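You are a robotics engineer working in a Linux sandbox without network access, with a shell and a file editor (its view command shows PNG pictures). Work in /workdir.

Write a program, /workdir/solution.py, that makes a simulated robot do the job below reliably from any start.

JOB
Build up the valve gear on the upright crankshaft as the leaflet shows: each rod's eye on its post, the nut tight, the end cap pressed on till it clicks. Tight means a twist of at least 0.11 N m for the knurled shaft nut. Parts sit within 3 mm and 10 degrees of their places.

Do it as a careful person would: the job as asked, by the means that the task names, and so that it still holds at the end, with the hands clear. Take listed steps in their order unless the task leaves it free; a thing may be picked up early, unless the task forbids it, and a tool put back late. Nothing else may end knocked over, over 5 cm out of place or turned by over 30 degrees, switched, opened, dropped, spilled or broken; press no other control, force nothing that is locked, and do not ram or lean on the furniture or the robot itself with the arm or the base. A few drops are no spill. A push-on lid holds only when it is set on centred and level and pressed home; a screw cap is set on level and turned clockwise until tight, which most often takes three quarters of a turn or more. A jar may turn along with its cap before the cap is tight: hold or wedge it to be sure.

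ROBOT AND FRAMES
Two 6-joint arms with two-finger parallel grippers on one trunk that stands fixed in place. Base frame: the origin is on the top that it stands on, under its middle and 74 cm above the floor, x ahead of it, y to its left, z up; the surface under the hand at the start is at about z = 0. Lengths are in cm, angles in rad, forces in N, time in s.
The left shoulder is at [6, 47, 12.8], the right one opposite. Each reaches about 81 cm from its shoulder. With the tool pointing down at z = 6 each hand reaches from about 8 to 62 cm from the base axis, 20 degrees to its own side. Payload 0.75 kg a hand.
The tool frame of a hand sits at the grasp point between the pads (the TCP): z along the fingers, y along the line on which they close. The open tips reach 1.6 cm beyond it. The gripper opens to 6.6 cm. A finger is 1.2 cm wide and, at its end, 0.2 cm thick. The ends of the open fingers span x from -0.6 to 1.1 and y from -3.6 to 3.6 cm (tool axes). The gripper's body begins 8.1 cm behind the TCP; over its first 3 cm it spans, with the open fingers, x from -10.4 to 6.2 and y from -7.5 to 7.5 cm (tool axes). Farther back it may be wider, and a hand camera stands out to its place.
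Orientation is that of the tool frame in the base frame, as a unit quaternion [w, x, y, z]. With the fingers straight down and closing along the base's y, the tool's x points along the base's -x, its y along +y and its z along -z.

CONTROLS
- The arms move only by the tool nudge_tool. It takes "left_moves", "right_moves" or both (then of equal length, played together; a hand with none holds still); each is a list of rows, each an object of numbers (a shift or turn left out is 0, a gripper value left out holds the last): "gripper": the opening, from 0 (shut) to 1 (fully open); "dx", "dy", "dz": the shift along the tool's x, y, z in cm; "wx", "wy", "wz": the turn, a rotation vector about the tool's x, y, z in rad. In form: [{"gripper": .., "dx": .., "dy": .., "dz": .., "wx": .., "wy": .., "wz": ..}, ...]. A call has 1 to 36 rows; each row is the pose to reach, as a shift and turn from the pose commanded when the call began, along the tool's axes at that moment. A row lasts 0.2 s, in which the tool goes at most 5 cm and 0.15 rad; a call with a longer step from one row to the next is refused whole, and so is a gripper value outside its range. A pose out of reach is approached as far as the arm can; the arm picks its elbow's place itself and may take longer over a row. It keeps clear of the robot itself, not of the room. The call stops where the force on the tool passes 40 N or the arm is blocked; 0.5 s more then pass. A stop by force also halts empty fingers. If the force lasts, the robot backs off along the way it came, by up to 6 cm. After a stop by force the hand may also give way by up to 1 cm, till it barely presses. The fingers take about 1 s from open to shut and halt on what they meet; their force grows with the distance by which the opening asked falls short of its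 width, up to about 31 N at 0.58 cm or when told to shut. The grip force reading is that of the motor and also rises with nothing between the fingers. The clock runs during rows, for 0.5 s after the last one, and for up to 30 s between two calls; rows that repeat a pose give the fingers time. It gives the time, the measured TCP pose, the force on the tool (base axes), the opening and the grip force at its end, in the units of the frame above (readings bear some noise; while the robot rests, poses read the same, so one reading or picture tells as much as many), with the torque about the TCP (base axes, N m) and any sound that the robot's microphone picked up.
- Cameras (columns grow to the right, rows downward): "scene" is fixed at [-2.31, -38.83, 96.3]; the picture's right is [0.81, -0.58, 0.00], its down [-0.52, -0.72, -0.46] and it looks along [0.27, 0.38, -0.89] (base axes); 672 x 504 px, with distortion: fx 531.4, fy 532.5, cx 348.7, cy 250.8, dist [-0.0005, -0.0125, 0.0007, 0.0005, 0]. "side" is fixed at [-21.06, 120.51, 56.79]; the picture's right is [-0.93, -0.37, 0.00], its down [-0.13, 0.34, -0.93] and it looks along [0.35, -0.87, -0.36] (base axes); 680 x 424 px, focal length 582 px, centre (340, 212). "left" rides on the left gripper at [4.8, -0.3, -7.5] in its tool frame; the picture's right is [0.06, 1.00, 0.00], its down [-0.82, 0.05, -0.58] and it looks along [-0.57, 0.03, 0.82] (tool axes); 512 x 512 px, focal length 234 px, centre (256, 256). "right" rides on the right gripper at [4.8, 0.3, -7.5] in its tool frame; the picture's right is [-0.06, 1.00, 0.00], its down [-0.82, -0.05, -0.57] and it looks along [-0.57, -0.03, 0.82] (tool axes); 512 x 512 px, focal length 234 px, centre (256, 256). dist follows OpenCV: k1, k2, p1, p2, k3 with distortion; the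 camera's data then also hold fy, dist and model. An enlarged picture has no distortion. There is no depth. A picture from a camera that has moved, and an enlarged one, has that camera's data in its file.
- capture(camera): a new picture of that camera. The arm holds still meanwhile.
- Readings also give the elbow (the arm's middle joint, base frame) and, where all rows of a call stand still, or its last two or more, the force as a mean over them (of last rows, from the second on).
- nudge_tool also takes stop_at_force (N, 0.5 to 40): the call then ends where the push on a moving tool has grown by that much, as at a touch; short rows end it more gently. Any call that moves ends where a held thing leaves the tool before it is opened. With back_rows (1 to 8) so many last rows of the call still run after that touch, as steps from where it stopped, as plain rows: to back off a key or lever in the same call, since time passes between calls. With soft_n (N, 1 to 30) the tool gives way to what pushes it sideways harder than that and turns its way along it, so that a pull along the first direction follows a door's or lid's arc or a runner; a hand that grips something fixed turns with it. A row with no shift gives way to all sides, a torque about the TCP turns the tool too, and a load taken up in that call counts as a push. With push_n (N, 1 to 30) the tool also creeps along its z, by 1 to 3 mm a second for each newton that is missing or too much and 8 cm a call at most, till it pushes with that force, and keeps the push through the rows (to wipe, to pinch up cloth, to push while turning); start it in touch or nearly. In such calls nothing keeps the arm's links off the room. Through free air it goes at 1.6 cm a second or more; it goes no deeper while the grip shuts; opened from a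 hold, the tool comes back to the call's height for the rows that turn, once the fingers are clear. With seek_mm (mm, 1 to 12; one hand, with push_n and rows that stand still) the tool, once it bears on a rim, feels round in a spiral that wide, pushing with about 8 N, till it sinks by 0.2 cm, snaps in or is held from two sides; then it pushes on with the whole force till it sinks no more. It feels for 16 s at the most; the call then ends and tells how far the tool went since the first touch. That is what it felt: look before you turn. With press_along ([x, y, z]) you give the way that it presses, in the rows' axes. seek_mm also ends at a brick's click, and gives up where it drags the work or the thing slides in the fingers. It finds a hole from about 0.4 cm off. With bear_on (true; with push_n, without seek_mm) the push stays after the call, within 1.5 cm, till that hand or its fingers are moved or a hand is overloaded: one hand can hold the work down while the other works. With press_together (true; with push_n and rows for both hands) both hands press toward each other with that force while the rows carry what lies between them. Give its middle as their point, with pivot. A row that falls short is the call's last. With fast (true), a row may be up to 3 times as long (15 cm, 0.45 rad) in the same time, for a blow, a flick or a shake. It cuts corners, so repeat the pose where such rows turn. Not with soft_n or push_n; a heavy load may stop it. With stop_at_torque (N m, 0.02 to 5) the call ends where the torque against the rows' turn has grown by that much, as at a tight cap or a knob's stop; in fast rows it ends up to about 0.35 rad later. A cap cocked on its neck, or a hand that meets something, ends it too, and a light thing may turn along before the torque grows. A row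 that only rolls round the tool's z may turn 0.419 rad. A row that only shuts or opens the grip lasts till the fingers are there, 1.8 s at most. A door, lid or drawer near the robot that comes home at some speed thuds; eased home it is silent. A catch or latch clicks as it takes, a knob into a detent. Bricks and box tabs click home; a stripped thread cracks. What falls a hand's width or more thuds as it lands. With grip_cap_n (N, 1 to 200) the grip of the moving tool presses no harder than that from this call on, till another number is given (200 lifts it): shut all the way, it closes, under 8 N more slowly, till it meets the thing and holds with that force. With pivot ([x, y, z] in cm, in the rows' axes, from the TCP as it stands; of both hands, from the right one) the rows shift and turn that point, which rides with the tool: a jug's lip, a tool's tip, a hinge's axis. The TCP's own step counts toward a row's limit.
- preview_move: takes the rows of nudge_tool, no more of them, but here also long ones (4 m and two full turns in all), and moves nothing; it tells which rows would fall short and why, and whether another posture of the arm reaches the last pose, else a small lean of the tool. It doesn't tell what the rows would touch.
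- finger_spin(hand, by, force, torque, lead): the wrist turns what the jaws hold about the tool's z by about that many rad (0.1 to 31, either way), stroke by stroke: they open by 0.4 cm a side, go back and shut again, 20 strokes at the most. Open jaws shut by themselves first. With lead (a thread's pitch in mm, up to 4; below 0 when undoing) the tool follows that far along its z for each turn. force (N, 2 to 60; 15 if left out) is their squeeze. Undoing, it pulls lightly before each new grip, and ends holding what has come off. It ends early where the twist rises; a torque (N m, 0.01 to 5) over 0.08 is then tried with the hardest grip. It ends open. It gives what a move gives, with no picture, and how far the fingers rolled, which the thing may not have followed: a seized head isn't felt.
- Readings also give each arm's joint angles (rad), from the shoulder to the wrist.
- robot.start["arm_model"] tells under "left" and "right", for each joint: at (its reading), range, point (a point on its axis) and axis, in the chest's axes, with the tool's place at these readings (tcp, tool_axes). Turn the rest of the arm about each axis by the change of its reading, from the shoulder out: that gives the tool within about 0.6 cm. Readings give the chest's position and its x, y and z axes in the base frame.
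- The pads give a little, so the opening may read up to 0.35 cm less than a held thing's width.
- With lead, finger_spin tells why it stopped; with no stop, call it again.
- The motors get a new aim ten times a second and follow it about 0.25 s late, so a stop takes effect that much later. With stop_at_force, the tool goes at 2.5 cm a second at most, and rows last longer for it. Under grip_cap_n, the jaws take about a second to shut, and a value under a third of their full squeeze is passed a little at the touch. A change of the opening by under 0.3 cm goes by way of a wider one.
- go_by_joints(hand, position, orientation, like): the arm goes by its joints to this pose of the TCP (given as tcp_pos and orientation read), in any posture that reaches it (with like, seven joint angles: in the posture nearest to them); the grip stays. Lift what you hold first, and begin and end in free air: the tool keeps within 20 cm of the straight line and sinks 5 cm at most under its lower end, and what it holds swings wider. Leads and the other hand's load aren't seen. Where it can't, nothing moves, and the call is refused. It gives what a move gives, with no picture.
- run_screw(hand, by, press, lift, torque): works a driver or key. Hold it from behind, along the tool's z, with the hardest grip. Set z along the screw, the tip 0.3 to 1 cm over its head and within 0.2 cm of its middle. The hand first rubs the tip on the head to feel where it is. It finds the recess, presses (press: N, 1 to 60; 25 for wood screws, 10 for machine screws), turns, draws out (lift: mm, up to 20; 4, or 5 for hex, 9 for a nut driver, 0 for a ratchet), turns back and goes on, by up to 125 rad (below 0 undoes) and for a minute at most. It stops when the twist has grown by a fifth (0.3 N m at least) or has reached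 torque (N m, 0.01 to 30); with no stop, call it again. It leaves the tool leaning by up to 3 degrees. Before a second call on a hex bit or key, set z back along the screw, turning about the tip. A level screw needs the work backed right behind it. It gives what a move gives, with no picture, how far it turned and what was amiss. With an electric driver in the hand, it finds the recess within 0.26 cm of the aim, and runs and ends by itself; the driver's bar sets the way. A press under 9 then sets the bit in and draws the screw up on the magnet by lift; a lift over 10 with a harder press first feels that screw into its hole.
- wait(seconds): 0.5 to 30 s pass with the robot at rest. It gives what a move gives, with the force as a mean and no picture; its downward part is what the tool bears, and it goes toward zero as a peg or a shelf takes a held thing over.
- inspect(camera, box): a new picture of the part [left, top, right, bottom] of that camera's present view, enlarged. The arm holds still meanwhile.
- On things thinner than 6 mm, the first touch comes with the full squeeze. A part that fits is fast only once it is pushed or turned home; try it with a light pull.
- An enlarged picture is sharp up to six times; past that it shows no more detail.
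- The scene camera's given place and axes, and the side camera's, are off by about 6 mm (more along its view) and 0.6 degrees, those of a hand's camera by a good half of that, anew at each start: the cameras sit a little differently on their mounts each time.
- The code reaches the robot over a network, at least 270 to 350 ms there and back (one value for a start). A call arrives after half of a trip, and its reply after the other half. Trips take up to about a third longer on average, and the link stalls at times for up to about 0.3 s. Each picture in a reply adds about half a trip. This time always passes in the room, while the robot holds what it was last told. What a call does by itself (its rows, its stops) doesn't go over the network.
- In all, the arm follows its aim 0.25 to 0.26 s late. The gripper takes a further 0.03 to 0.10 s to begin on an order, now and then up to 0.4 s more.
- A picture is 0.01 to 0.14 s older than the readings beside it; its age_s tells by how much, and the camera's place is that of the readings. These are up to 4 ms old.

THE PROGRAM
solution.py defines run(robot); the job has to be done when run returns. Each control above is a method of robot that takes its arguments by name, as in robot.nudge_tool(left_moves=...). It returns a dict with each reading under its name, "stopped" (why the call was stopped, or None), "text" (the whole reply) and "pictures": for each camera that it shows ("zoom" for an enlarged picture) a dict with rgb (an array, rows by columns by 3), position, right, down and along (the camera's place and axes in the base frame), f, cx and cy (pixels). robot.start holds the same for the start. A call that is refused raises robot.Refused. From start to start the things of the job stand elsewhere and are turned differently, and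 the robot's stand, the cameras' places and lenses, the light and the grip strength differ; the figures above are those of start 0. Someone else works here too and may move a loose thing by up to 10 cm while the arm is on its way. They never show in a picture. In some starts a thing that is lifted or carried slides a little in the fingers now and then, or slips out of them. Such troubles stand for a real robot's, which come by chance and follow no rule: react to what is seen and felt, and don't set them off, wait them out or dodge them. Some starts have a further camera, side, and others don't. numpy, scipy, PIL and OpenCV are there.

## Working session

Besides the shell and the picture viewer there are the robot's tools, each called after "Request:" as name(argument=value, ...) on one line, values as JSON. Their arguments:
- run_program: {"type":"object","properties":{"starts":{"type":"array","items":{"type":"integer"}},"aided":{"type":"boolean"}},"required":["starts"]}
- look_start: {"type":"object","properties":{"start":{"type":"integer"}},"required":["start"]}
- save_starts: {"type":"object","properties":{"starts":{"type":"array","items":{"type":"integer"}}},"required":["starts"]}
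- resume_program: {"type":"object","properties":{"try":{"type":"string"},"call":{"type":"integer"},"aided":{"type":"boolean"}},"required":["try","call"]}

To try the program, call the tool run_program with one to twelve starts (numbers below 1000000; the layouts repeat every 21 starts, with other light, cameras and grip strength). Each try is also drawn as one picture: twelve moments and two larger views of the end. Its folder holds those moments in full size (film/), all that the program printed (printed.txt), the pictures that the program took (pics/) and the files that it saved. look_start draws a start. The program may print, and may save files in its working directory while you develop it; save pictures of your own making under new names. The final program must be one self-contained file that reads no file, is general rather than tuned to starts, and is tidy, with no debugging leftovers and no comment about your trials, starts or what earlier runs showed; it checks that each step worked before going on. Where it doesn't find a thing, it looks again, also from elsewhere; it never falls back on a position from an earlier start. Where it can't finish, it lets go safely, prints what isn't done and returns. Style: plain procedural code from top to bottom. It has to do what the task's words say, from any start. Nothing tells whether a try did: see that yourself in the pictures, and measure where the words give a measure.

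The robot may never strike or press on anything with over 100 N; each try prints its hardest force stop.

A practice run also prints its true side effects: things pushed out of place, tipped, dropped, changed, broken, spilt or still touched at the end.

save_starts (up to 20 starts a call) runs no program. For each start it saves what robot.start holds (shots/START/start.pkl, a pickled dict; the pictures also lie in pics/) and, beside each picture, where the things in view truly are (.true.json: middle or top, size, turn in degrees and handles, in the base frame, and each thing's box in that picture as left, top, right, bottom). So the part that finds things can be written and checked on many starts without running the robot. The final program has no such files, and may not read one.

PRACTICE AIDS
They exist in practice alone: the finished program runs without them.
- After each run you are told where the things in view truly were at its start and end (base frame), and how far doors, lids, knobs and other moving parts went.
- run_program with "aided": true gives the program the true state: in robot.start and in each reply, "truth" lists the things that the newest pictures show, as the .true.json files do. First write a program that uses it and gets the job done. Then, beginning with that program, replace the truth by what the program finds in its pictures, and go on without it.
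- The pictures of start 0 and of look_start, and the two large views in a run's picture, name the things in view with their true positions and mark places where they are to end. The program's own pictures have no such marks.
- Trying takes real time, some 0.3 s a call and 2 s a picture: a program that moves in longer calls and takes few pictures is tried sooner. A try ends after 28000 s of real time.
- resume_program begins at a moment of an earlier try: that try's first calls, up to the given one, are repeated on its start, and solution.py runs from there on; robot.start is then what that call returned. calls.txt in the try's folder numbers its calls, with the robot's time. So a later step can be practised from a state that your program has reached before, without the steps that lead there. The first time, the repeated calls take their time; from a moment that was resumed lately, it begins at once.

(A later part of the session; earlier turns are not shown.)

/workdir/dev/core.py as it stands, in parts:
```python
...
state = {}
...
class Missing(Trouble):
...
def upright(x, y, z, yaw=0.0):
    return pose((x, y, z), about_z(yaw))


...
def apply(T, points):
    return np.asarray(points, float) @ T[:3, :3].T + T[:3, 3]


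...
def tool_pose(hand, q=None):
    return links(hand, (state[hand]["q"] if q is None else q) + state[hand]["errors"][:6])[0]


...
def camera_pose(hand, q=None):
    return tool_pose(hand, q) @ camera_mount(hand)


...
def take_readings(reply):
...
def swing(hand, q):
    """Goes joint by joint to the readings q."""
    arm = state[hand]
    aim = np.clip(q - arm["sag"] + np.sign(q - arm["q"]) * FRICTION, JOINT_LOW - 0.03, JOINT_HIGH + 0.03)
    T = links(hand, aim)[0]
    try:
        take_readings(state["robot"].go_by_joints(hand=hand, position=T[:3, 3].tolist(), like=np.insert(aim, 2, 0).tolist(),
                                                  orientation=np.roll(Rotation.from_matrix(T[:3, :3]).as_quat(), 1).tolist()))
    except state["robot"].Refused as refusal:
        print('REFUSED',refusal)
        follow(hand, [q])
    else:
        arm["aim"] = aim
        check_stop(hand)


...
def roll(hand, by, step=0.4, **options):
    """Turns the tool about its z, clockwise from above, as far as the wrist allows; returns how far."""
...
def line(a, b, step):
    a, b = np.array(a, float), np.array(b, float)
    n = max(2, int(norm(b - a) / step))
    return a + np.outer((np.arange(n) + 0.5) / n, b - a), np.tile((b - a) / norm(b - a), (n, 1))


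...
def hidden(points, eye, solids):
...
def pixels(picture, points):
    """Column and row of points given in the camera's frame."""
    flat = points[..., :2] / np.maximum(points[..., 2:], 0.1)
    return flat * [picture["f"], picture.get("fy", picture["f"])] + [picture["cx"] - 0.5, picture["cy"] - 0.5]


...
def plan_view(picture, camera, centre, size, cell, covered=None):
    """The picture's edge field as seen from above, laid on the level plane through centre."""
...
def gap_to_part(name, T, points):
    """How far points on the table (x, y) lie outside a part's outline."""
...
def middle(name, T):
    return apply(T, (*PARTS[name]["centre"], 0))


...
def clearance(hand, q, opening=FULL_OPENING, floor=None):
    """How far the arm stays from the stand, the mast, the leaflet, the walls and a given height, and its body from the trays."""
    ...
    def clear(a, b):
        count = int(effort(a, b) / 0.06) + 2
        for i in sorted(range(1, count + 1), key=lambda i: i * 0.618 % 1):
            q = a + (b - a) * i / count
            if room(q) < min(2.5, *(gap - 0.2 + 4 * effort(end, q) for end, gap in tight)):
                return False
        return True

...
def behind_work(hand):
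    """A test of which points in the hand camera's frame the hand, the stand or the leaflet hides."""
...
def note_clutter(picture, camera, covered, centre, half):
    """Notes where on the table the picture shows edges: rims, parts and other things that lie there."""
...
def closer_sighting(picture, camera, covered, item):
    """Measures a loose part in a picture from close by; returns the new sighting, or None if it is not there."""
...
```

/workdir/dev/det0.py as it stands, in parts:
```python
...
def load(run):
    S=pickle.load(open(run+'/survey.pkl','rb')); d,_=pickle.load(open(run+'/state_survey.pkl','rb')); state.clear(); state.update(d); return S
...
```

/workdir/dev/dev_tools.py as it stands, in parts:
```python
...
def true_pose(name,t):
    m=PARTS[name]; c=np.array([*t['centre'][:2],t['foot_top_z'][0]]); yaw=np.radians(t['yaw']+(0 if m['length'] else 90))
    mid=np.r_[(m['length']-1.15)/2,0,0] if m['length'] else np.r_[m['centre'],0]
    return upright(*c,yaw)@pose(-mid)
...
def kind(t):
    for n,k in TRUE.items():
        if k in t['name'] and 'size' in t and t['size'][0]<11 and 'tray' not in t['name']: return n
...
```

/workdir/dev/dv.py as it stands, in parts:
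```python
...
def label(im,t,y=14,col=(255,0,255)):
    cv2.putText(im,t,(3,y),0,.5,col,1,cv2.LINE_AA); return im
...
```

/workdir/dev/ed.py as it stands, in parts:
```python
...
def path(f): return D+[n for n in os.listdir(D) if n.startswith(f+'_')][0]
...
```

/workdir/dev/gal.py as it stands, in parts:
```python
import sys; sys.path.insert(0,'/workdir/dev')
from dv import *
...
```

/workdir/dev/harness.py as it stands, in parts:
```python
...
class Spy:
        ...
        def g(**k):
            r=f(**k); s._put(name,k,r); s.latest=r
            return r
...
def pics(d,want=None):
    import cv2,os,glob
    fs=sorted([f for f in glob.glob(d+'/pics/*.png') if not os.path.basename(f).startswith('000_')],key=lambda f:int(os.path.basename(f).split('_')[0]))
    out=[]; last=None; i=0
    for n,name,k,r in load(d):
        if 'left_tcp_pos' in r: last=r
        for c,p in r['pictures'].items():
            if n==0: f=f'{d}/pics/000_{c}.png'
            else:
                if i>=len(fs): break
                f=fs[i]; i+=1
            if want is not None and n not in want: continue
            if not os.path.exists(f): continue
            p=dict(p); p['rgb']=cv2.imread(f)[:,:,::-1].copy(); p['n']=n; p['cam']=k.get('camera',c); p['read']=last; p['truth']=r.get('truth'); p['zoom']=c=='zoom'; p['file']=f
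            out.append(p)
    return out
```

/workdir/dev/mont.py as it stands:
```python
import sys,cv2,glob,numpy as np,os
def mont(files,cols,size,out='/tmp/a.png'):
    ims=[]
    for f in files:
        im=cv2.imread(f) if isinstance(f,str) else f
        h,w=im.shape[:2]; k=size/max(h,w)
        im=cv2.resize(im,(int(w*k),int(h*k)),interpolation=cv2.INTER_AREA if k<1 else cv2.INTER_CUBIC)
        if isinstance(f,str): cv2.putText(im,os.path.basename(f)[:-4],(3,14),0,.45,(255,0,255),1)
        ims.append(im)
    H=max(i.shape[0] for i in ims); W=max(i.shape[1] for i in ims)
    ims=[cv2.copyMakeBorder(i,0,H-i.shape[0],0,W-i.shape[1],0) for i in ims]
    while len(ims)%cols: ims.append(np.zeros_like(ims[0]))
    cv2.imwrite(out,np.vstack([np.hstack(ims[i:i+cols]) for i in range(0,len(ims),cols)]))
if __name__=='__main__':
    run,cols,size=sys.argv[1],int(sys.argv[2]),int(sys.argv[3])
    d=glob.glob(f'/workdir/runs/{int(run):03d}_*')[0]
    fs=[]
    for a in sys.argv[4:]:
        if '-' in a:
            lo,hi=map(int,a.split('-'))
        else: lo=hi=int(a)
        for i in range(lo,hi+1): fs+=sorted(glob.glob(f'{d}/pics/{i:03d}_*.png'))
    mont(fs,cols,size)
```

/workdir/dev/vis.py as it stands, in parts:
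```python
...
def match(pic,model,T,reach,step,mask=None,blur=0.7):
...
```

```bash
cd /workdir && show(){ awk -F'[][]' -v a=$2 -v b=$3 '$2>=a && $2<=b' runs/020_start$1/out.txt | cut -c1-190; }; echo "== 6"; show 6 360 392; echo "== 16"; show 16 262 296; show 16 360 400; echo == 19; show 19 165 190; echo == 13; show 13 428 448; echo == 15; show 15 565 602; echo == 17; show 17 538 560
```

```text
== 6
[362] look flywheel 0.92 [-0.324  0.072 -0.083 -0.002 -0.004 -0.024]
[364] look flywheel 0.91 [ 0.353 -0.03  -0.065 -0.001 -0.     0.02 ]
[364] take flywheel left direct True [12.077 -9.897 -0.148] lean 0.00
[370] at grasp [-0.018  0.049  0.062]
[371] width 5.62 31.1
[373] TROUBLE the left arm was stopped: stopped (left hand): the force on the tool passed its limit at 40 N (the readings are from after the stop); the commanded pose is now the measured one
[375] held flywheel 0.84 [ 0.004 -0.006 -0.004  0.003  0.012  0.005]
[378] held flywheel 0.84 [-0.005 -0.002 -0.013 -0.002 -0.004  0.007]
[380] set down at [13.84   4.125 -0.072] 0.0065336708712549485
[385] look flywheel 0.94 [-0.055  0.005 -0.11  -0.005  0.001  0.005]
[387] look flywheel 0.93 [ 0.012 -0.026  0.024  0.003  0.003 -0.03 ]
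[387] take flywheel left direct True [13.836  4.078 -0.086] lean 0.00
[390] at grasp [-0.095 -0.022  0.122]
[391] width 5.61 30.8
== 16
[263] peck 17.1 [0 0 0] [-0.002 -0.009 16.348] [-2.7, 5.6, -1.6]
[266] bottom [ 0.026 -0.052 -0.102] [1.2, -0.5, 12.7]
[268] seat brass sheave 0.83 [-0.017 -0.006 -0.049 -0.001 -0.002  0.008]
[269] DONE 6 brass sheave
[269] CHECKPOINT step7 call 269 t 474.1
[272] look green rod 0.79 [ 0.099  0.174 -0.314 -0.005  0.003  0.001]
[272] take green rod left direct True [56.927 23.715 -0.167] lean 0.00
[276] at grasp [ 0.023  0.044 -0.055]
[277] width 0.99 21.7
[279] TROUBLE the left arm was stopped: stopped (left hand): the force on the tool passed its limit at 40 N (the readings are from after the stop); the commanded pose is now the measured one
[281] held green rod 0.79 [-0.244 -0.076 -0.112 -0.001 -0.002  0.029]
[281] REFUSED it found no way there; nothing moved
[284] held green rod 0.83 [ 0.107 -0.004  0.115 -0.    -0.023 -0.001]
[286] set down at [11.408 -8.824  0.319] 0.014255205856017139
[291] look green rod 0.79 [-0.024 -0.015 -0.109  0.006 -0.005 -0.003]
[291] take green rod left direct True [11.433 -8.837  0.209] lean 0.00
[296] at grasp [-0.075  0.007  0.029]
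[361] seat collar 0.83 [ 0.022 -0.078 -0.079 -0.003  0.005  0.   ]
[362] DONE 8 collar
[362] CHECKPOINT step9 call 362 t 630.6
[367] look flywheel 0.93 [-0.109 -0.126  0.113  0.003 -0.005 -0.019]
[367] take flywheel right direct False [ 21.433 -15.735  -0.083] lean 0.00
[370] at grasp [0.072 0.032 0.076]
[371] width 5.97 22.2
[371] TROUBLE the fingers did not close on the flywheel
[377] look flywheel 0.89 [-0.052 -0.04  -0.059  0.    -0.003  0.008]
[379] look flywheel 0.92 [ 0.002 -0.028  0.031  0.004 -0.001 -0.015]
[381] look flywheel 0.89 [-0.001  0.04  -0.001  0.002 -0.003  0.008]
[383] look flywheel 0.92 [-0.042 -0.    -0.016  0.003 -0.003 -0.003]
[383] take flywheel right direct False [ 21.342 -15.77   -0.127] lean 0.00
[386] at grasp [ 0.026 -0.035  0.08 ]
[387] width 5.97 22.3
[387] TROUBLE the fingers did not close on the flywheel
[392] look flywheel 0.89 [ 0.095  0.046  0.063  0.002 -0.006 -0.004]
[394] look flywheel 0.88 [-0.09  -0.079 -0.03  -0.004 -0.002 -0.006]
[394] take flywheel right direct False [ 21.35  -15.802  -0.094] lean 0.00
[397] at grasp [-0.028 -0.026 -0.032]
[398] width 5.66 21.8
[400] held flywheel 0.85 [-0.015  0.01   0.03   0.002 -0.006  0.008]
== 19
[167] look bronze rod 0.82 [-0.022 -0.334 -0.014  0.011 -0.004  0.005]
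[170] look bronze rod 0.82 [ 0.014  0.166  0.07   0.005  0.011 -0.007]
[173] look bronze rod 0.83 [-0.012 -0.14  -0.001  0.012 -0.003  0.009]
[173] take bronze rod left direct True [57.196 18.843 -0.073] lean 0.00
[176] at grasp [-0.003  0.052  0.149]
[177] width 1.01 33.1
[177] TROUBLE a place is out of reach
[180] held bronze rod 0.85 [-0.071  0.033 -0.212  0.003 -0.012 -0.01 ]
[185] held bronze rod 0.84 [ 0.001 -0.006 -0.003 -0.002  0.009 -0.   ]
[187] set down at [11.497 -1.886  0.178] 0.009327913989795244
== 13
[436] TROUBLE the fingers do not get down beside the nut
[440] look nut 0.92 [ 0.014  0.003 -0.049 -0.     0.001  0.   ]
[440] take nut right direct False [ 20.528 -35.181   0.289] lean 0.45
== 15
[567] look cap 0.76 [ 0.003  0.011 -0.152  0.001 -0.002 -0.   ]
[567] take cap left direct True [28.005 -7.248  0.373] lean 0.00
[575] TROUBLE the fingers do not get down beside the cap
[579] look cap 0.80 [ 0.102 -0.012 -0.019  0.    -0.005  0.   ]
[579] take cap left direct True [28.108 -7.26   0.355] lean 0.00
[582] TROUBLE a fingertip lands on something beside the cap
[586] look cap 0.77 [ 0.012 -0.05   0.14  -0.004 -0.004  0.001]
[589] look cap 0.72 [-0.004 -0.051 -0.002  0.003 -0.006 -0.   ]
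[589] take cap right direct False [28.116 -7.362  0.493] lean 0.00
[592] TROUBLE a fingertip lands on something beside the cap
[597] look cap 0.80 [-0.096  0.059 -0.005 -0.    -0.006 -0.   ]
[597] take cap right direct False [28.02  -7.303  0.488] lean 0.00
[600] at grasp [-0.082 -0.033 -0.072]
[601] width 1.5 29.0
== 17
[541] look cap 0.78 [ 0.112  0.151 -0.237 -0.001 -0.006  0.   ]
[541] take cap left direct True [20.84   0.986 -0.051] lean 0.00
[544] at grasp [ 0.113 -0.01   0.045]
[545] width 0.0 25.7
[545] TROUBLE the fingers did not close on the cap
[551] look cap 0.08 [-1.014  0.168 -0.068  0.001 -0.    -0.   ]
[551] TROUBLE the cap is not where it was seen
[557] look cap 0.72 [ 0.034  0.065 -0.247  0.    -0.     0.   ]
[557] take cap left direct True [19.325  8.198 -0.082] lean 0.00
```

```bash
cd /workdir && cat > /tmp/s.py <<'E'
import sys; sys.path.insert(0,'/workdir/dev')
import pickle,numpy as np,harness,core
from core import *
np.set_printoptions(precision=2,suppress=True,linewidth=200)
for run,step,n in (('020_start9',9,353),('020_start6',9,373),('020_start16',7,279)):
    d,_=pickle.load(open(f'runs/{run}/state_step{step}.pkl','rb')); state.clear(); state.update(d)
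    L=harness.load('runs/'+run); h='left'
    print(run,'stand',state['stand'][:3,3],'leaflet',state['leaflet'][:3,3])
    for m in (n-1,n,n+1):
        _,name,k,r=L[m]
        if 'left_tcp_pos' not in r: continue
        take_readings(r); print(m,name,'t',r['time'],'q',state[h]['q'],'tcp',tool_pose(h)[:3,3],'F',r['left_ft_force'],r['left_torque'],'w',r['left_grip_width'],'clear %.1f'%clearance(h,state[h]['q'],r['left_grip_width']),'right',tool_pose('right')[:3,3])
        if m==n-1: a=state[h]['q']
        if m==n:
            b=np.delete(k['like'],2); print('   goal',b,k['position'],'frac',(state[h]['q']-a)/(b-a)); print('   ',r['text'][:400].replace('\n',' | '))
            state[h]['holds']=None
            print('   line',[ (tool_pose(h,a+(b-a)*t)[:3,3].round(0).tolist(),round(float(clearance(h,a+(b-a)*t,r['left_grip_width'])),1)) for t in np.linspace(0,1,9)])
E
python3 /tmp/s.py
```

```text
020_start9 stand [29.1  9.6  0. ] leaflet [ 52.7 -12.1   0. ]
352 nudge_tool t 608.0 q [ 1.43  0.92  0.66  0.    1.59 -1.52] tcp [13.74 -9.4   5.74] F [1.1, -3.4, -6.6] [-0.15, 0.02, 0.01] w 5.66 clear 6.2 right [ 39.91 -37.13  25.61]
353 go_by_joints t 609.6 q [ 1.17  0.79  0.7   0.    1.74 -1.77] tcp [26.85 -2.57 12.39] F [13.8, -22.9, -4.4] [0.0, 0.2, 0.08] w 5.66 clear 1.2 right [ 39.93 -37.08  25.61]
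   goal [ 0.95  0.38  0.7   0.01  1.9  -2.  ] [32.876809521216664, 9.273514775101216, 32.83125180681354] frac [0.54 0.25 1.04 0.15 0.47 0.51]
    time: 609.6 | left_tcp_pos: [26.82, -2.45, 12.43] | left_orientation: [-0.04, 0.994, 0.102, -0.014] | left_ft_force: [13.8, -22.9, -4.4] | left_torque: [0.0, 0.2, 0.08] | left_grip_width: 5.66 | left_grasp_force: 26.4 | left_joint angles: [1.171, 0.789, 0.0, 0.696, 0.002, 1.742, -1.766] | left_elbow: [15.9, 23.49, 29.68] | right_tcp_pos: [39.85, -37.04, 25.59] | right_orientation: [0.011, -0.015, 1.0, -0.005] | right_f
   line [([14.0, -9.0, 6.0], 6.2), ([17.0, -8.0, 9.0], 6.7), ([20.0, -7.0, 13.0], 7.9), ([23.0, -5.0, 17.0], 6.6), ([26.0, -3.0, 20.0], 6.3), ([28.0, -0.0, 24.0], 5.6), ([30.0, 3.0, 27.0], 5.5), ([32.0, 6.0, 30.0], 7.7), ([33.0, 9.0, 33.0], 10.9)]
354 nudge_tool t 611.7 q [ 1.26  0.79  0.68  0.01  1.72 -1.74] tcp [22.77 -4.87 13.03] F [-3.7, 8.7, -3.7] [0.12, 0.08, -0.01] w 5.66 clear 5.7 right [ 39.9 -37.1  25.6]
020_start6 stand [29.17  4.77  0.  ] leaflet [ 53.4 -14.2   0. ]
372 nudge_tool t 643.5 q [1.47 0.92 0.64 0.   1.59 1.15] tcp [12.35 -9.86  6.21] F [-0.7, 1.0, -5.6] [-0.2, 0.04, 0.01] w 5.62 clear 6.6 right [ 39.94 -37.12  25.46]
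373 go_by_joints t 645.1 q [1.31 0.75 0.69 0.   1.75 1.1 ] tcp [20.16 -4.69 14.59] F [-6.2, 7.7, -5.4] [0.19, -0.23, -0.05] w 5.62 clear 5.6 right [ 39.96 -37.1   25.47]
   goal [1.07 0.38 0.71 0.01 1.95 1.06] [27.428880958623793, 7.174687530423545, 32.468361907198414] frac [0.4  0.32 0.68 0.3  0.44 0.5 ]
    time: 645.1 | left_tcp_pos: [19.69, -4.91, 14.61] | left_orientation: [-0.01, 0.104, 0.994, 0.02] | left_ft_force: [-6.2, 7.7, -5.4] | left_torque: [0.19, -0.23, -0.05] | left_grip_width: 5.62 | left_grasp_force: 30.9 | left_joint angles: [1.311, 0.75, 0.0, 0.691, 0.005, 1.744, 1.103] | left_elbow: [12.39, 23.0, 30.69] | right_tcp_pos: [39.94, -38.02, 25.42] | right_orientation: [0.001, 0.029, 0.999, -0.04] | right_ft_
   line [([12.0, -10.0, 6.0], 6.6), ([15.0, -9.0, 10.0], 8.0), ([18.0, -7.0, 13.0], 7.7), ([20.0, -5.0, 17.0], 6.8), ([22.0, -3.0, 20.0], 5.3), ([24.0, -1.0, 23.0], 4.8), ([25.0, 2.0, 27.0], 5.1), ([27.0, 4.0, 30.0], 7.9), ([28.0, 7.0, 32.0], 10.8)]
374 nudge_tool t 647.1 q [1.3  0.75 0.68 0.   1.74 1.11] tcp [20.62 -4.83 14.72] F [-0.9, 3.2, -1.4] [0.17, 0.08, -0.02] w 5.62 clear 5.4 right [ 39.94 -37.12  25.45]
020_start16 stand [28.88  9.57  0.  ] leaflet [ 51.3 -10.7   0. ]
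278 nudge_tool t 488.6 q [ 0.42  0.99  0.48 -0.03  1.65 -2.62] tcp [59.57 24.    7.04] F [-15.7, 7.5, -2.8] [-0.07, -0.18, 0.03] w 0.99 clear 5.7 right [ 39.79 -37.04  25.89]
279 go_by_joints t 490.2 q [ 0.49  0.82  0.61 -0.02  1.68 -2.39] tcp [55.58 21.24 12.86] F [-6.0, 5.0, -2.9] [-0.18, -0.04, 0.0] w 0.99 clear 4.0 right [ 39.79 -37.04  25.89]
   goal [ 0.6   0.39  0.74 -0.02  1.76 -2.13] [46.80207887934945, 19.67588632041239, 31.976902854457904] frac [0.41 0.28 0.5  0.33 0.35 0.47]
    time: 490.2 | left_tcp_pos: [55.74, 20.71, 13.05] | left_orientation: [-0.002, 0.992, 0.128, 0.017] | left_ft_force: [-6.0, 5.0, -2.9] | left_torque: [-0.18, -0.04, 0.0] | left_grip_width: 0.99 | left_grasp_force: 21.8 | left_joint angles: [0.494, 0.824, 0.0, 0.607, -0.024, 1.684, -2.395] | left_elbow: [28.89, 34.61, 28.79] | right_tcp_pos: [38.9, -36.96, 25.95] | right_orientation: [-0.011, 0.001, 0.999, 0.039] | righ
   line [([60.0, 24.0, 7.0], 5.7), ([59.0, 23.0, 10.0], 4.7), ([57.0, 22.0, 14.0], 4.4), ([56.0, 21.0, 17.0], 5.1), ([54.0, 21.0, 20.0], 7.8), ([53.0, 20.0, 23.0], 8.8), ([51.0, 20.0, 26.0], 11.3), ([49.0, 20.0, 29.0], 14.3), ([47.0, 20.0, 32.0], 17.5)]
280 nudge_tool t 492.3 q [ 0.49  0.83  0.58 -0.03  1.69 -2.4 ] tcp [55.97 21.44 13.24] F [-13.2, 7.4, -4.4] [-0.08, -0.15, -0.01] w 0.99 clear 4.2 right [ 39.79 -37.04  25.87]
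```

```bash
cd /workdir && cat > /tmp/s.py <<'E'
import sys,glob; sys.path.insert(0,'/workdir/dev')
import pickle,numpy as np,harness,core
from core import *
np.set_printoptions(precision=2,suppress=True,linewidth=200)
rows=[]
for run in sorted(glob.glob('runs/020_*')+glob.glob('runs/016_*')+glob.glob('runs/019_*')):
    last=None; t=0
    for n,name,k,r in harness.load(run):
        if name=='go_by_joints':
            h=k['hand']; a=np.delete(last[h+'_joint angles'],2); b=np.delete(k['like'],2); q=np.delete(r[h+'_joint angles'],2)
            rows.append((run[5:],n,h,a,b,q,r['time']-t,r['stopped']))
        if 'left_tcp_pos' in r: last=r
        t=r.get('time',t)
print(len(rows))
for r in rows:
    if r[7]: print(r[0],r[1],r[2],'from',r[3],'d',r[4]-r[3],'frac',(r[5]-r[3])/(r[4]-r[3]),r[7][20:60])
S=[r for r in rows if not r[7] and r[3][1]>0.75 and r[4][1]-r[3][1]<-0.3]
for r in sorted(S,key=lambda r:-r[3][1])[:25]: print(r[0],r[1],r[2],'from',r[3][1:3],'d',r[4]-r[3],'res',(r[5]-r[4])[1].round(3),'t %.1f'%r[6])
E
python3 /tmp/s.py
```

```text
2834
016_start2 432 left from [ 1.3   0.42  1.53 -0.02  1.17  0.3 ] d [ 0.08 -0.17 -0.42 -0.01  0.61 -0.12] frac [0.98 0.84 0.98 1.06 1.   1.  ]  the held thing left the tool; the comma
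016_start3 430 right from [ 0.88 -0.05  2.16  0.01  1.03  2.32] d [ 0.39  0.34 -0.53 -0.01 -0.18  0.  ] frac [ 0.26  0.3   0.28  1.04  0.23 -3.1 ] : the force on the tool passed its limit
019_start104 159 left from [ 0.65  0.55  1.32 -0.03  1.31  0.29] d [ 0.12 -0.34  0.05  0.01 -0.04  0.12] frac [0.01 0.03 0.   0.   0.07 0.02]  the held thing left the tool; the comma
019_start104 309 right from [1.07 0.31 1.68 0.04 1.16 0.82] d [-0.05 -0.08  0.05  0.   -0.16 -0.05] frac [0.09 0.12 0.04 0.32 0.04 0.09] : the held thing left the tool; the comm
020_start11 144 left from [ 0.44  0.65  1.15 -0.03  1.34 -0.71] d [ 0.03 -0.74  0.36 -0.    0.3   1.81] frac [0.99 0.97 1.   0.83 0.98 1.  ]  the held thing left the tool; the comma
020_start11 229 right from [ 1.29 -0.1   2.25 -0.02  1.09 -0.05] d [ 0.1   0.52 -0.94  0.01 -0.04  0.2 ] frac [ 0.    0.    0.01  0.3  -0.   -0.02] : the held thing left the tool; the comm
020_start11 243 right from [ 1.03  0.4   1.56 -0.01  1.15 -0.57] d [ 0.13 -0.09 -0.22  0.    0.35 -1.57] frac [0.98 0.64 0.95 1.05 0.99 1.  ] : the held thing left the tool; the comm
020_start11 520 left from [ 1.47  0.17  1.9  -0.03  1.06  0.49] d [-0.18 -0.28 -0.43 -0.01  0.5   0.  ] frac [ 0.02  0.02  0.02 -0.    0.01 -0.54]  the held thing left the tool; the comma
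020_start12 66 left from [ 0.67  0.41  1.53  0.02  1.24 -0.45] d [ 0.3  -0.29 -0.45  0.01  0.37  0.47] frac [0.01 0.02 0.02 0.29 0.02 0.  ]  the held thing left the tool; the comma
020_start12 230 left from [1.38 0.38 1.58 0.02 1.23 0.07] d [-0.37 -0.4  -0.22 -0.    0.03 -0.01] frac [-0.    0.02  0.03  0.81 -0.06 -0.13]  the held thing left the tool; the comma
020_start16 279 left from [ 0.42  0.99  0.48 -0.03  1.64 -2.62] d [ 0.18 -0.6   0.25  0.01  0.11  0.49] frac [0.41 0.28 0.48 0.29 0.36 0.47]  the force on the tool passed its limit 
020_start6 373 left from [1.47 0.93 0.64 0.   1.59 1.15] d [-0.4  -0.55  0.07  0.01  0.36 -0.08] frac [0.4  0.32 0.69 0.27 0.43 0.51]  the force on the tool passed its limit 
020_start9 353 left from [ 1.43  0.93  0.66  0.    1.59 -1.52] d [-0.48 -0.54  0.04  0.01  0.31 -0.49] frac [0.54 0.25 0.92 0.   0.48 0.51]  the force on the tool passed its limit 
020_start19 181 left from [1.03 0.5 ] d [ 0.19 -1.19  1.34  0.01 -0.11 -0.  ] res 0.023 t 5.4
016_start5 518 right from [1.03 0.51] d [ 0.05 -0.47  0.33  0.21 -0.45  0.71] res 0.041 t 1.7
016_start2 97 left from [1.01 0.45] d [-0.05 -0.43  0.29 -0.01  0.04  0.59] res 0.039 t 2.7
020_start15 359 right from [1.01 0.46] d [-0.63 -1.05  1.03 -0.01 -0.03  1.16] res 0.026 t 3.4
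016_start2 91 left from [1.01 0.47] d [-0.63 -1.05  1.05 -0.01 -0.04  1.16] res 0.028 t 3.4
020_start9 162 left from [1.   0.47] d [ 0.07 -1.25  1.22  0.01 -0.19 -3.35] res 0.024 t 3.7
020_start15 584 left from [1.   0.46] d [-0.9  -1.05  1.06  0.01 -0.03  2.9 ] res 0.021 t 3.5
020_start19 168 left from [0.99 0.5 ] d [-0.14 -0.61  0.24 -0.01  0.1   1.72] res 0.034 t 3.4
016_start2 404 left from [0.99 0.52] d [-0.08 -0.66  0.37 -0.01 -0.01  0.  ] res 0.034 t 1.9
016_start3 289 left from [0.99 0.51] d [-0.57 -1.02  1.    0.01  0.15 -2.51] res 0.024 t 4.1
016_start8 111 left from [0.98 0.51] d [-0.   -0.61  0.33  0.01 -0.18 -0.08] res 0.037 t 1.8
016_start7 401 right from [0.97 0.59] d [-0.03 -0.35 -0.12 -0.04 -0.09  0.05] res 0.035 t 1.5
016_start8 80 left from [0.97 0.55] d [ 0.01 -0.56  0.14  0.01  0.33  1.39] res 0.027 t 2.7
016_start8 98 left from [0.97 0.55] d [-0.03 -0.33  0.03  0.01  0.37  0.6 ] res 0.038 t 2.2
016_start1 69 left from [0.97 0.57] d [ 0.42 -0.54  0.09  0.01  0.19  0.87] res 0.038 t 1.7
020_start12 312 left from [0.96 0.58] d [-0.05 -0.53  0.04  0.01  0.14 -1.69] res 0.035 t 2.4
020_start15 89 left from [0.96 0.58] d [ 0.57 -0.48  0.63  0.01 -0.33  0.19] res 0.04 t 3.0
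020_start17 287 left from [0.96 0.58] d [-0.43 -0.46 -0.01  0.    0.37 -0.46] res 0.035 t 1.6
016_start2 294 right from [0.95 0.55] d [-0.23 -0.42  0.17  0.02  0.1  -1.14] res 0.036 t 2.0
020_start6 180 left from [0.95 0.61] d [ 0.01 -0.44 -0.04  0.    0.37  0.  ] res 0.032 t 1.6
020_start16 144 left from [0.93 0.64] d [ 0.2  -0.73  0.36 -0.01  0.1   2.95] res 0.033 t 3.4
020_start11 504 right from [0.93 0.65] d [-0.07 -0.35  0.33  0.01 -0.07  1.12] res 0.038 t 2.6
020_start17 146 right from [0.93 0.65] d [ 0.3  -0.72  0.65 -0.06 -0.23 -0.37] res 0.034 t 3.1
016_start5 155 left from [0.93 0.62] d [ 0.06 -1.21  1.31 -0.   -0.75  1.57] res 0.023 t 3.7
020_start11 428 right from [0.93 0.66] d [-0.15 -0.68  0.39  0.02  0.14  0.26] res 0.034 t 2.3
```

```bash
cd /workdir && python3 - <<'E'
import sys,glob; sys.path.insert(0,'dev')
from mont import mont
f=lambda s,n:glob.glob(f'runs/020_start{s}/notes/{n:04d}_*')[0]
mont([f(16,367),f(16,383),f(16,394),f(15,567),f(15,579),f(15,589),f(15,597),f(13,440),f(9,372),f(9,405),f(9,550),f(9,621)],4,330)
E
awk -F'[][]' '$2>=420 && $2<=450' runs/020_start13/out.txt | cut -c1-150
```

```text
[423] look nut 0.93 [ 0.279 -0.013  0.077  0.     0.     0.   ]
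[423] take nut right direct False [ 20.514 -35.184   0.338] lean 0.45
[436] TROUBLE the fingers do not get down beside the nut
[440] look nut 0.92 [ 0.014  0.003 -0.049 -0.     0.001  0.   ]
[440] take nut right direct False [ 20.528 -35.181   0.289] lean 0.45
[450] at grasp [0.061 0.07  0.04 ]
```

View /tmp/a.png

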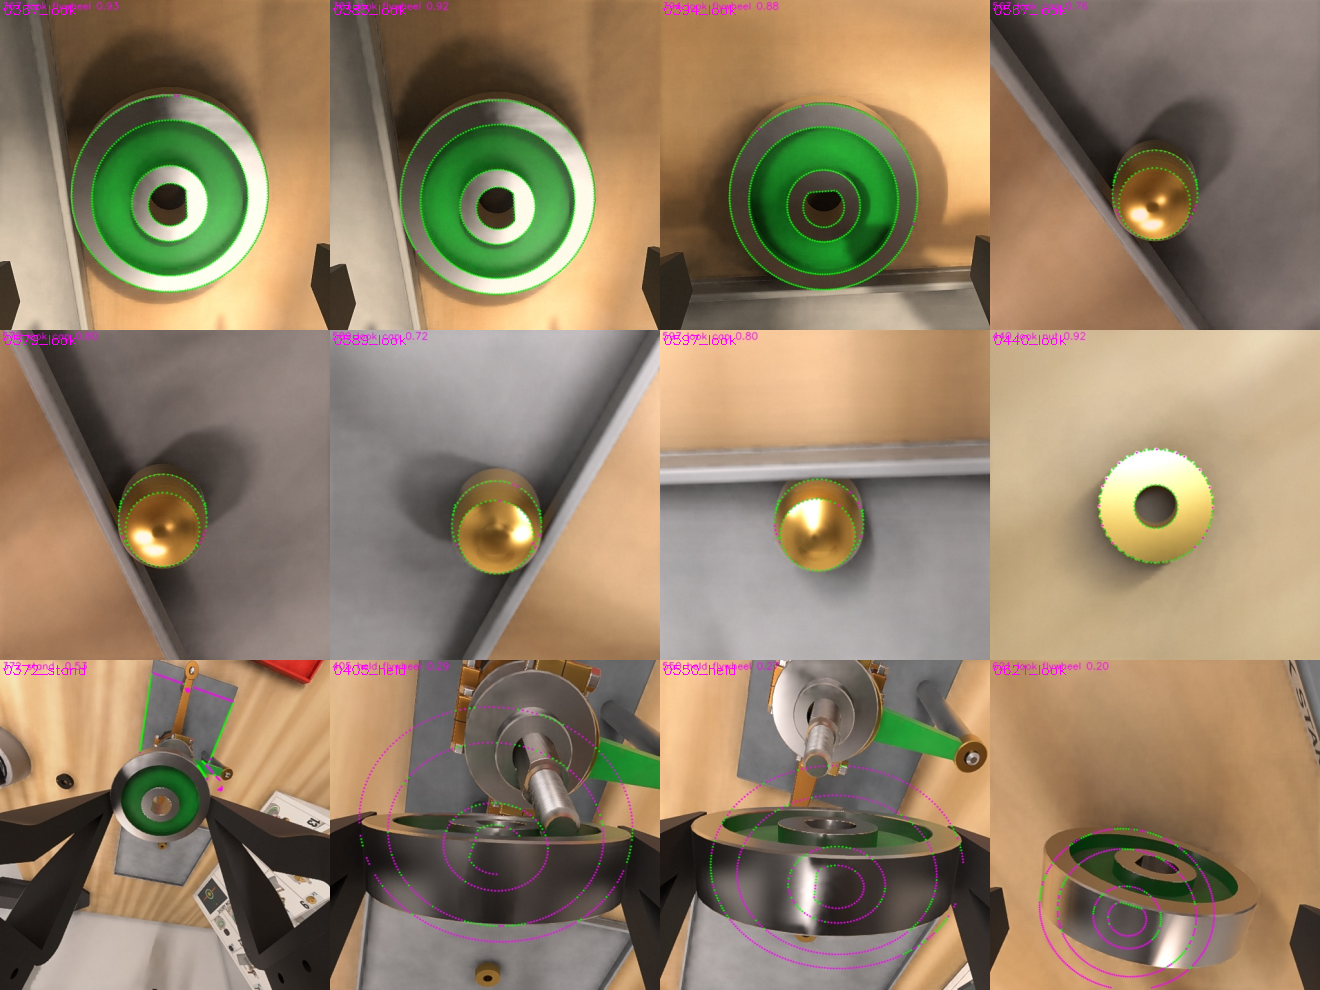

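```bash
cd /workdir && cat > dev/looks.py <<'E'
"""Collects all close looks at loose parts with the true trays and parts round them."""
import sys,glob,re; sys.path.insert(0,'/workdir/dev')
from dv import *
import harness,dev_tools,core
def collect(run):
    t=open(run+'/out.txt').read(); step=0; want={}
    for l in t.split('\n'):
        m=re.match(r'\[\d+\] CHECKPOINT step(\d+)',l)
        if m: step=int(m[1])
        m=re.match(r'\[(\d+)\] look ([a-z ]+?) (\d\.\d\d)',l)
        if m: want[int(m[1])]=(m[2],float(m[3]),step)
    trays={}; at={}
    for n,name,k,r in harness.load(run):
        for th in r.get('truth') or []:
            if 'tray' in th['name']: trays[th['name']]=th
        at[n]=list(trays.values())
    out=[]
    for p in harness.pics(run,want):
        name,score,step=want[p['n']]
        out.append(dict(run=run,n=p['n'],name=name,score=score,step=step,pic=p,trays=at[p['n']] if len(at[p['n']])==2 else list(trays.values())))
    return out
def enter(c):
    d,_=pickle.load(open(f"{c['run']}/state_step{c['step']}.pkl",'rb')); state.clear(); state.update(d); take_readings(c['pic']['read']); h=c['pic']['cam']
    state['shunned']=[]; state['doubted']=[]
    return h,camera_pose(h),behind_work(h)
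if __name__=='__main__':
    C=[c for r in sorted(glob.glob('/workdir/runs/016_*')+glob.glob('/workdir/runs/020_*')) for c in collect(r)]
    core.note=lambda *a,**k:0; out=[]
    for c in C:
        if c['score']<0.5: continue
        h,cam,cov=enter(c); tp=tool_pose(h); g=tp[:3,3]+tp[:3,2]*2
        ts=[t for t in c['pic']['truth'] or [] if dev_tools.kind(t)==c['name']]
        if not ts: continue
        t=min(ts,key=lambda t:norm(np.array(t['centre'][:2])-g[:2])); T=dev_tools.true_pose(c['name'],t)
        ray=pixels(c['pic'],apply(inv(cam),middle(c['name'],T)))
        it=closer_sighting(c['pic'],cam,cov,dict(name=c['name'],pose=T))
        if it is None: continue
        c['item']=it; c['true']=T; c['pic']={k:v for k,v in c['pic'].items() if isinstance(k,str)}; out.append(c)
    pickle.dump(out,open('/tmp/looks.pkl','wb')); print(len(C),len(out)); print(out[0]['trays'])
E
python3 dev/looks.py
```

```text
471 464
[{'name': 'shallow grey tray', 'centre': [35.0, -21.5, 0.7], 'size': [24.0, 23.0, 1.3], 'yaw': -90.0, 'tilt': 0, 'foot_top_z': [0.0, 1.3]}, {'name': 'shallow red tray', 'centre': [35.0, 30.5, 0.7], 'size': [24.0, 23.0, 1.3], 'yaw': -90.0, 'tilt': 0, 'foot_top_z': [0.0, 1.4]}]
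```

```bash
cd /workdir && cat > dev/rims.py <<'E'
import sys; sys.path.insert(0,'/workdir/dev')
from looks import *
C=pickle.load(open('/tmp/looks.pkl','rb'))
def rim_points(c):
    out=[]
    for t in c['trays']:
        a,b=np.array(t['size'][:2])/2-0.15; T=upright(*t['centre'][:2],1.3,np.radians(t['yaw'])); B=box(-a,a,-b,b)
        for p,q in zip(B,np.roll(B,-1,0)): out.append(apply(T,line([*p,0],[*q,0],0.1)[0]))
    # shift from the true frame into the program's
    return np.vstack(out)+np.r_[(middle(c['name'],c['item']['pose'])-middle(c['name'],c['true']))[:2],0]
def rim_gap(c): return gap_to_part(c['name'],c['item']['pose'],rim_points(c)[:,:2]).min()
if __name__=='__main__':
    N=[c for c in C if rim_gap(c)<0.9 and not PARTS[c['name']]['length']]; print(len(N))
    ims=[]
    for c in N[::max(1,len(N)//20)][:20]:
        h,cam,cov=enter(c); ctr=middle(c['name'],c['item']['pose']); half=min(PARTS[c['name']]['radius']+2.2,5)
        note_clutter(c['pic'],cam,cov,ctr,half+1); near=state['clutter']; near=near[gap_to_part(c['name'],c['item']['pose'],near)>0.35]
        im=cv2.resize(c['pic']['rgb'][:,:,::-1],(256,256),interpolation=cv2.INTER_AREA); k=256/len(c['pic']['rgb'])
        for u in pixels(c['pic'],apply(inv(cam),np.c_[near,np.full(len(near),0.8)])): cv2.circle(im,tuple(int(v*k) for v in np.clip(u,-1e4,1e4)),1,(255,0,255),-1)
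        ims.append(label(im,'%s %d %.1f'%(c['run'][-7:],c['n'],rim_gap(c)),col=(255,255,0)))
    mont(ims,5,256)
E
python3 dev/rims.py
```

```text
59
```

View /tmp/a.png

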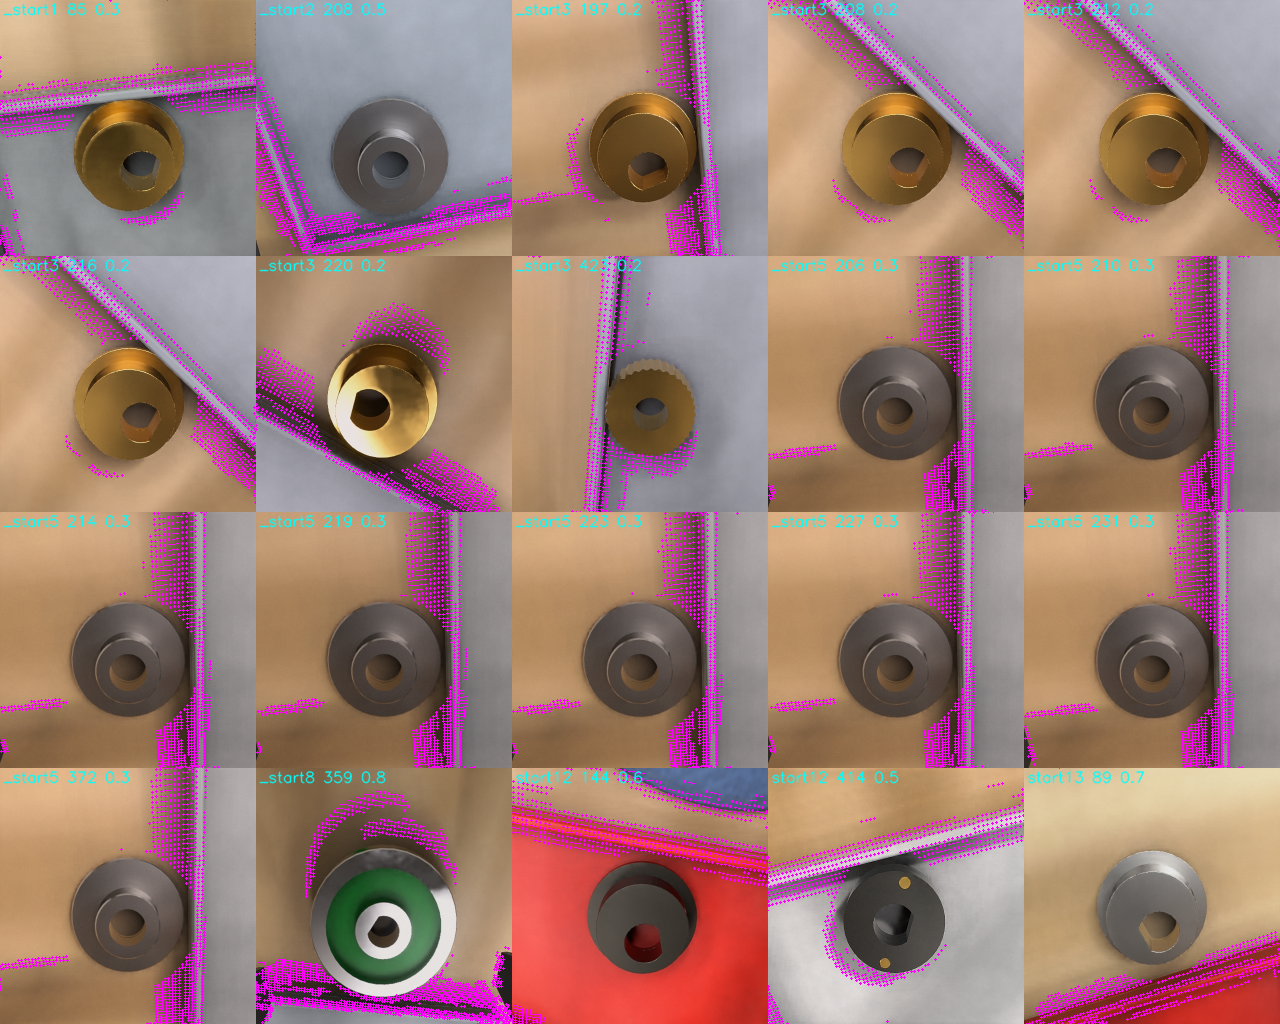

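```bash
cd /workdir && cat > /tmp/r.py <<'E'
import sys; sys.path.insert(0,'/workdir/dev')
from rims import *
def sharp(c,cam,cov,thr):
    name,T=c['name'],c['item']['pose']; pic=c['pic']
    centre=np.r_[middle(name,T)[:2],1.3]; size,cell=240,0.04
    fat={'solids':[(s+(0,0,0.12) if s.ndim==1 else s,lo,hi+0.05,'') for s,lo,hi,_ in PARTS[name]['solids']]}
    f=abs(plan_view(pic,cam,centre,size,cell,cov)); s=0.025*np.sqrt(f/(1-f+1e-6))
    rows,cols=np.nonzero(s-cv2.GaussianBlur(s,(0,0),3)>thr)
    P=np.c_[(np.c_[cols,rows]-size//2)*cell+centre[:2],np.full(len(rows),1.3)]
    eye=cam[:3,3]; far=eye+(P-eye)*1.3
    return P[~hidden(apply(inv(T),far),apply(inv(T),eye),fat['solids'])]
N=[c for c in C if rim_gap(c)<0.9 and not PARTS[c['name']]['length']]
N=[c for i,c in enumerate(N) if i==0 or norm((c['pic']['read'][c['pic']['cam']+'_orientation']-np.array(N[i-1]['pic']['read'][N[i-1]['pic']['cam']+'_orientation'])))>0.1]
ims=[]
for c in N[::max(1,len(N)//20)][-20:]:
    h,cam,cov=enter(c); P=sharp(c,cam,cov,float(sys.argv[1]))
    im=cv2.resize(c['pic']['rgb'][:,:,::-1],(256,256),interpolation=cv2.INTER_AREA); k=256/len(c['pic']['rgb'])
    for Q,col in ((P,(255,0,255)),(rim_points(c)[::3],(0,255,0))):
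        for u in pixels(c['pic'],apply(inv(cam),Q)):
            if 0<u.min() and u.max()*k<255: im[int(u[1]*k),int(u[0]*k)]=col
    ims.append(label(im,'%s %d %.1f'%(c['run'][-7:],c['n'],rim_gap(c)),col=(255,255,0)))
mont(ims,5,256)
E
python3 /tmp/r.py 0.03
```

```text
(no output)
```

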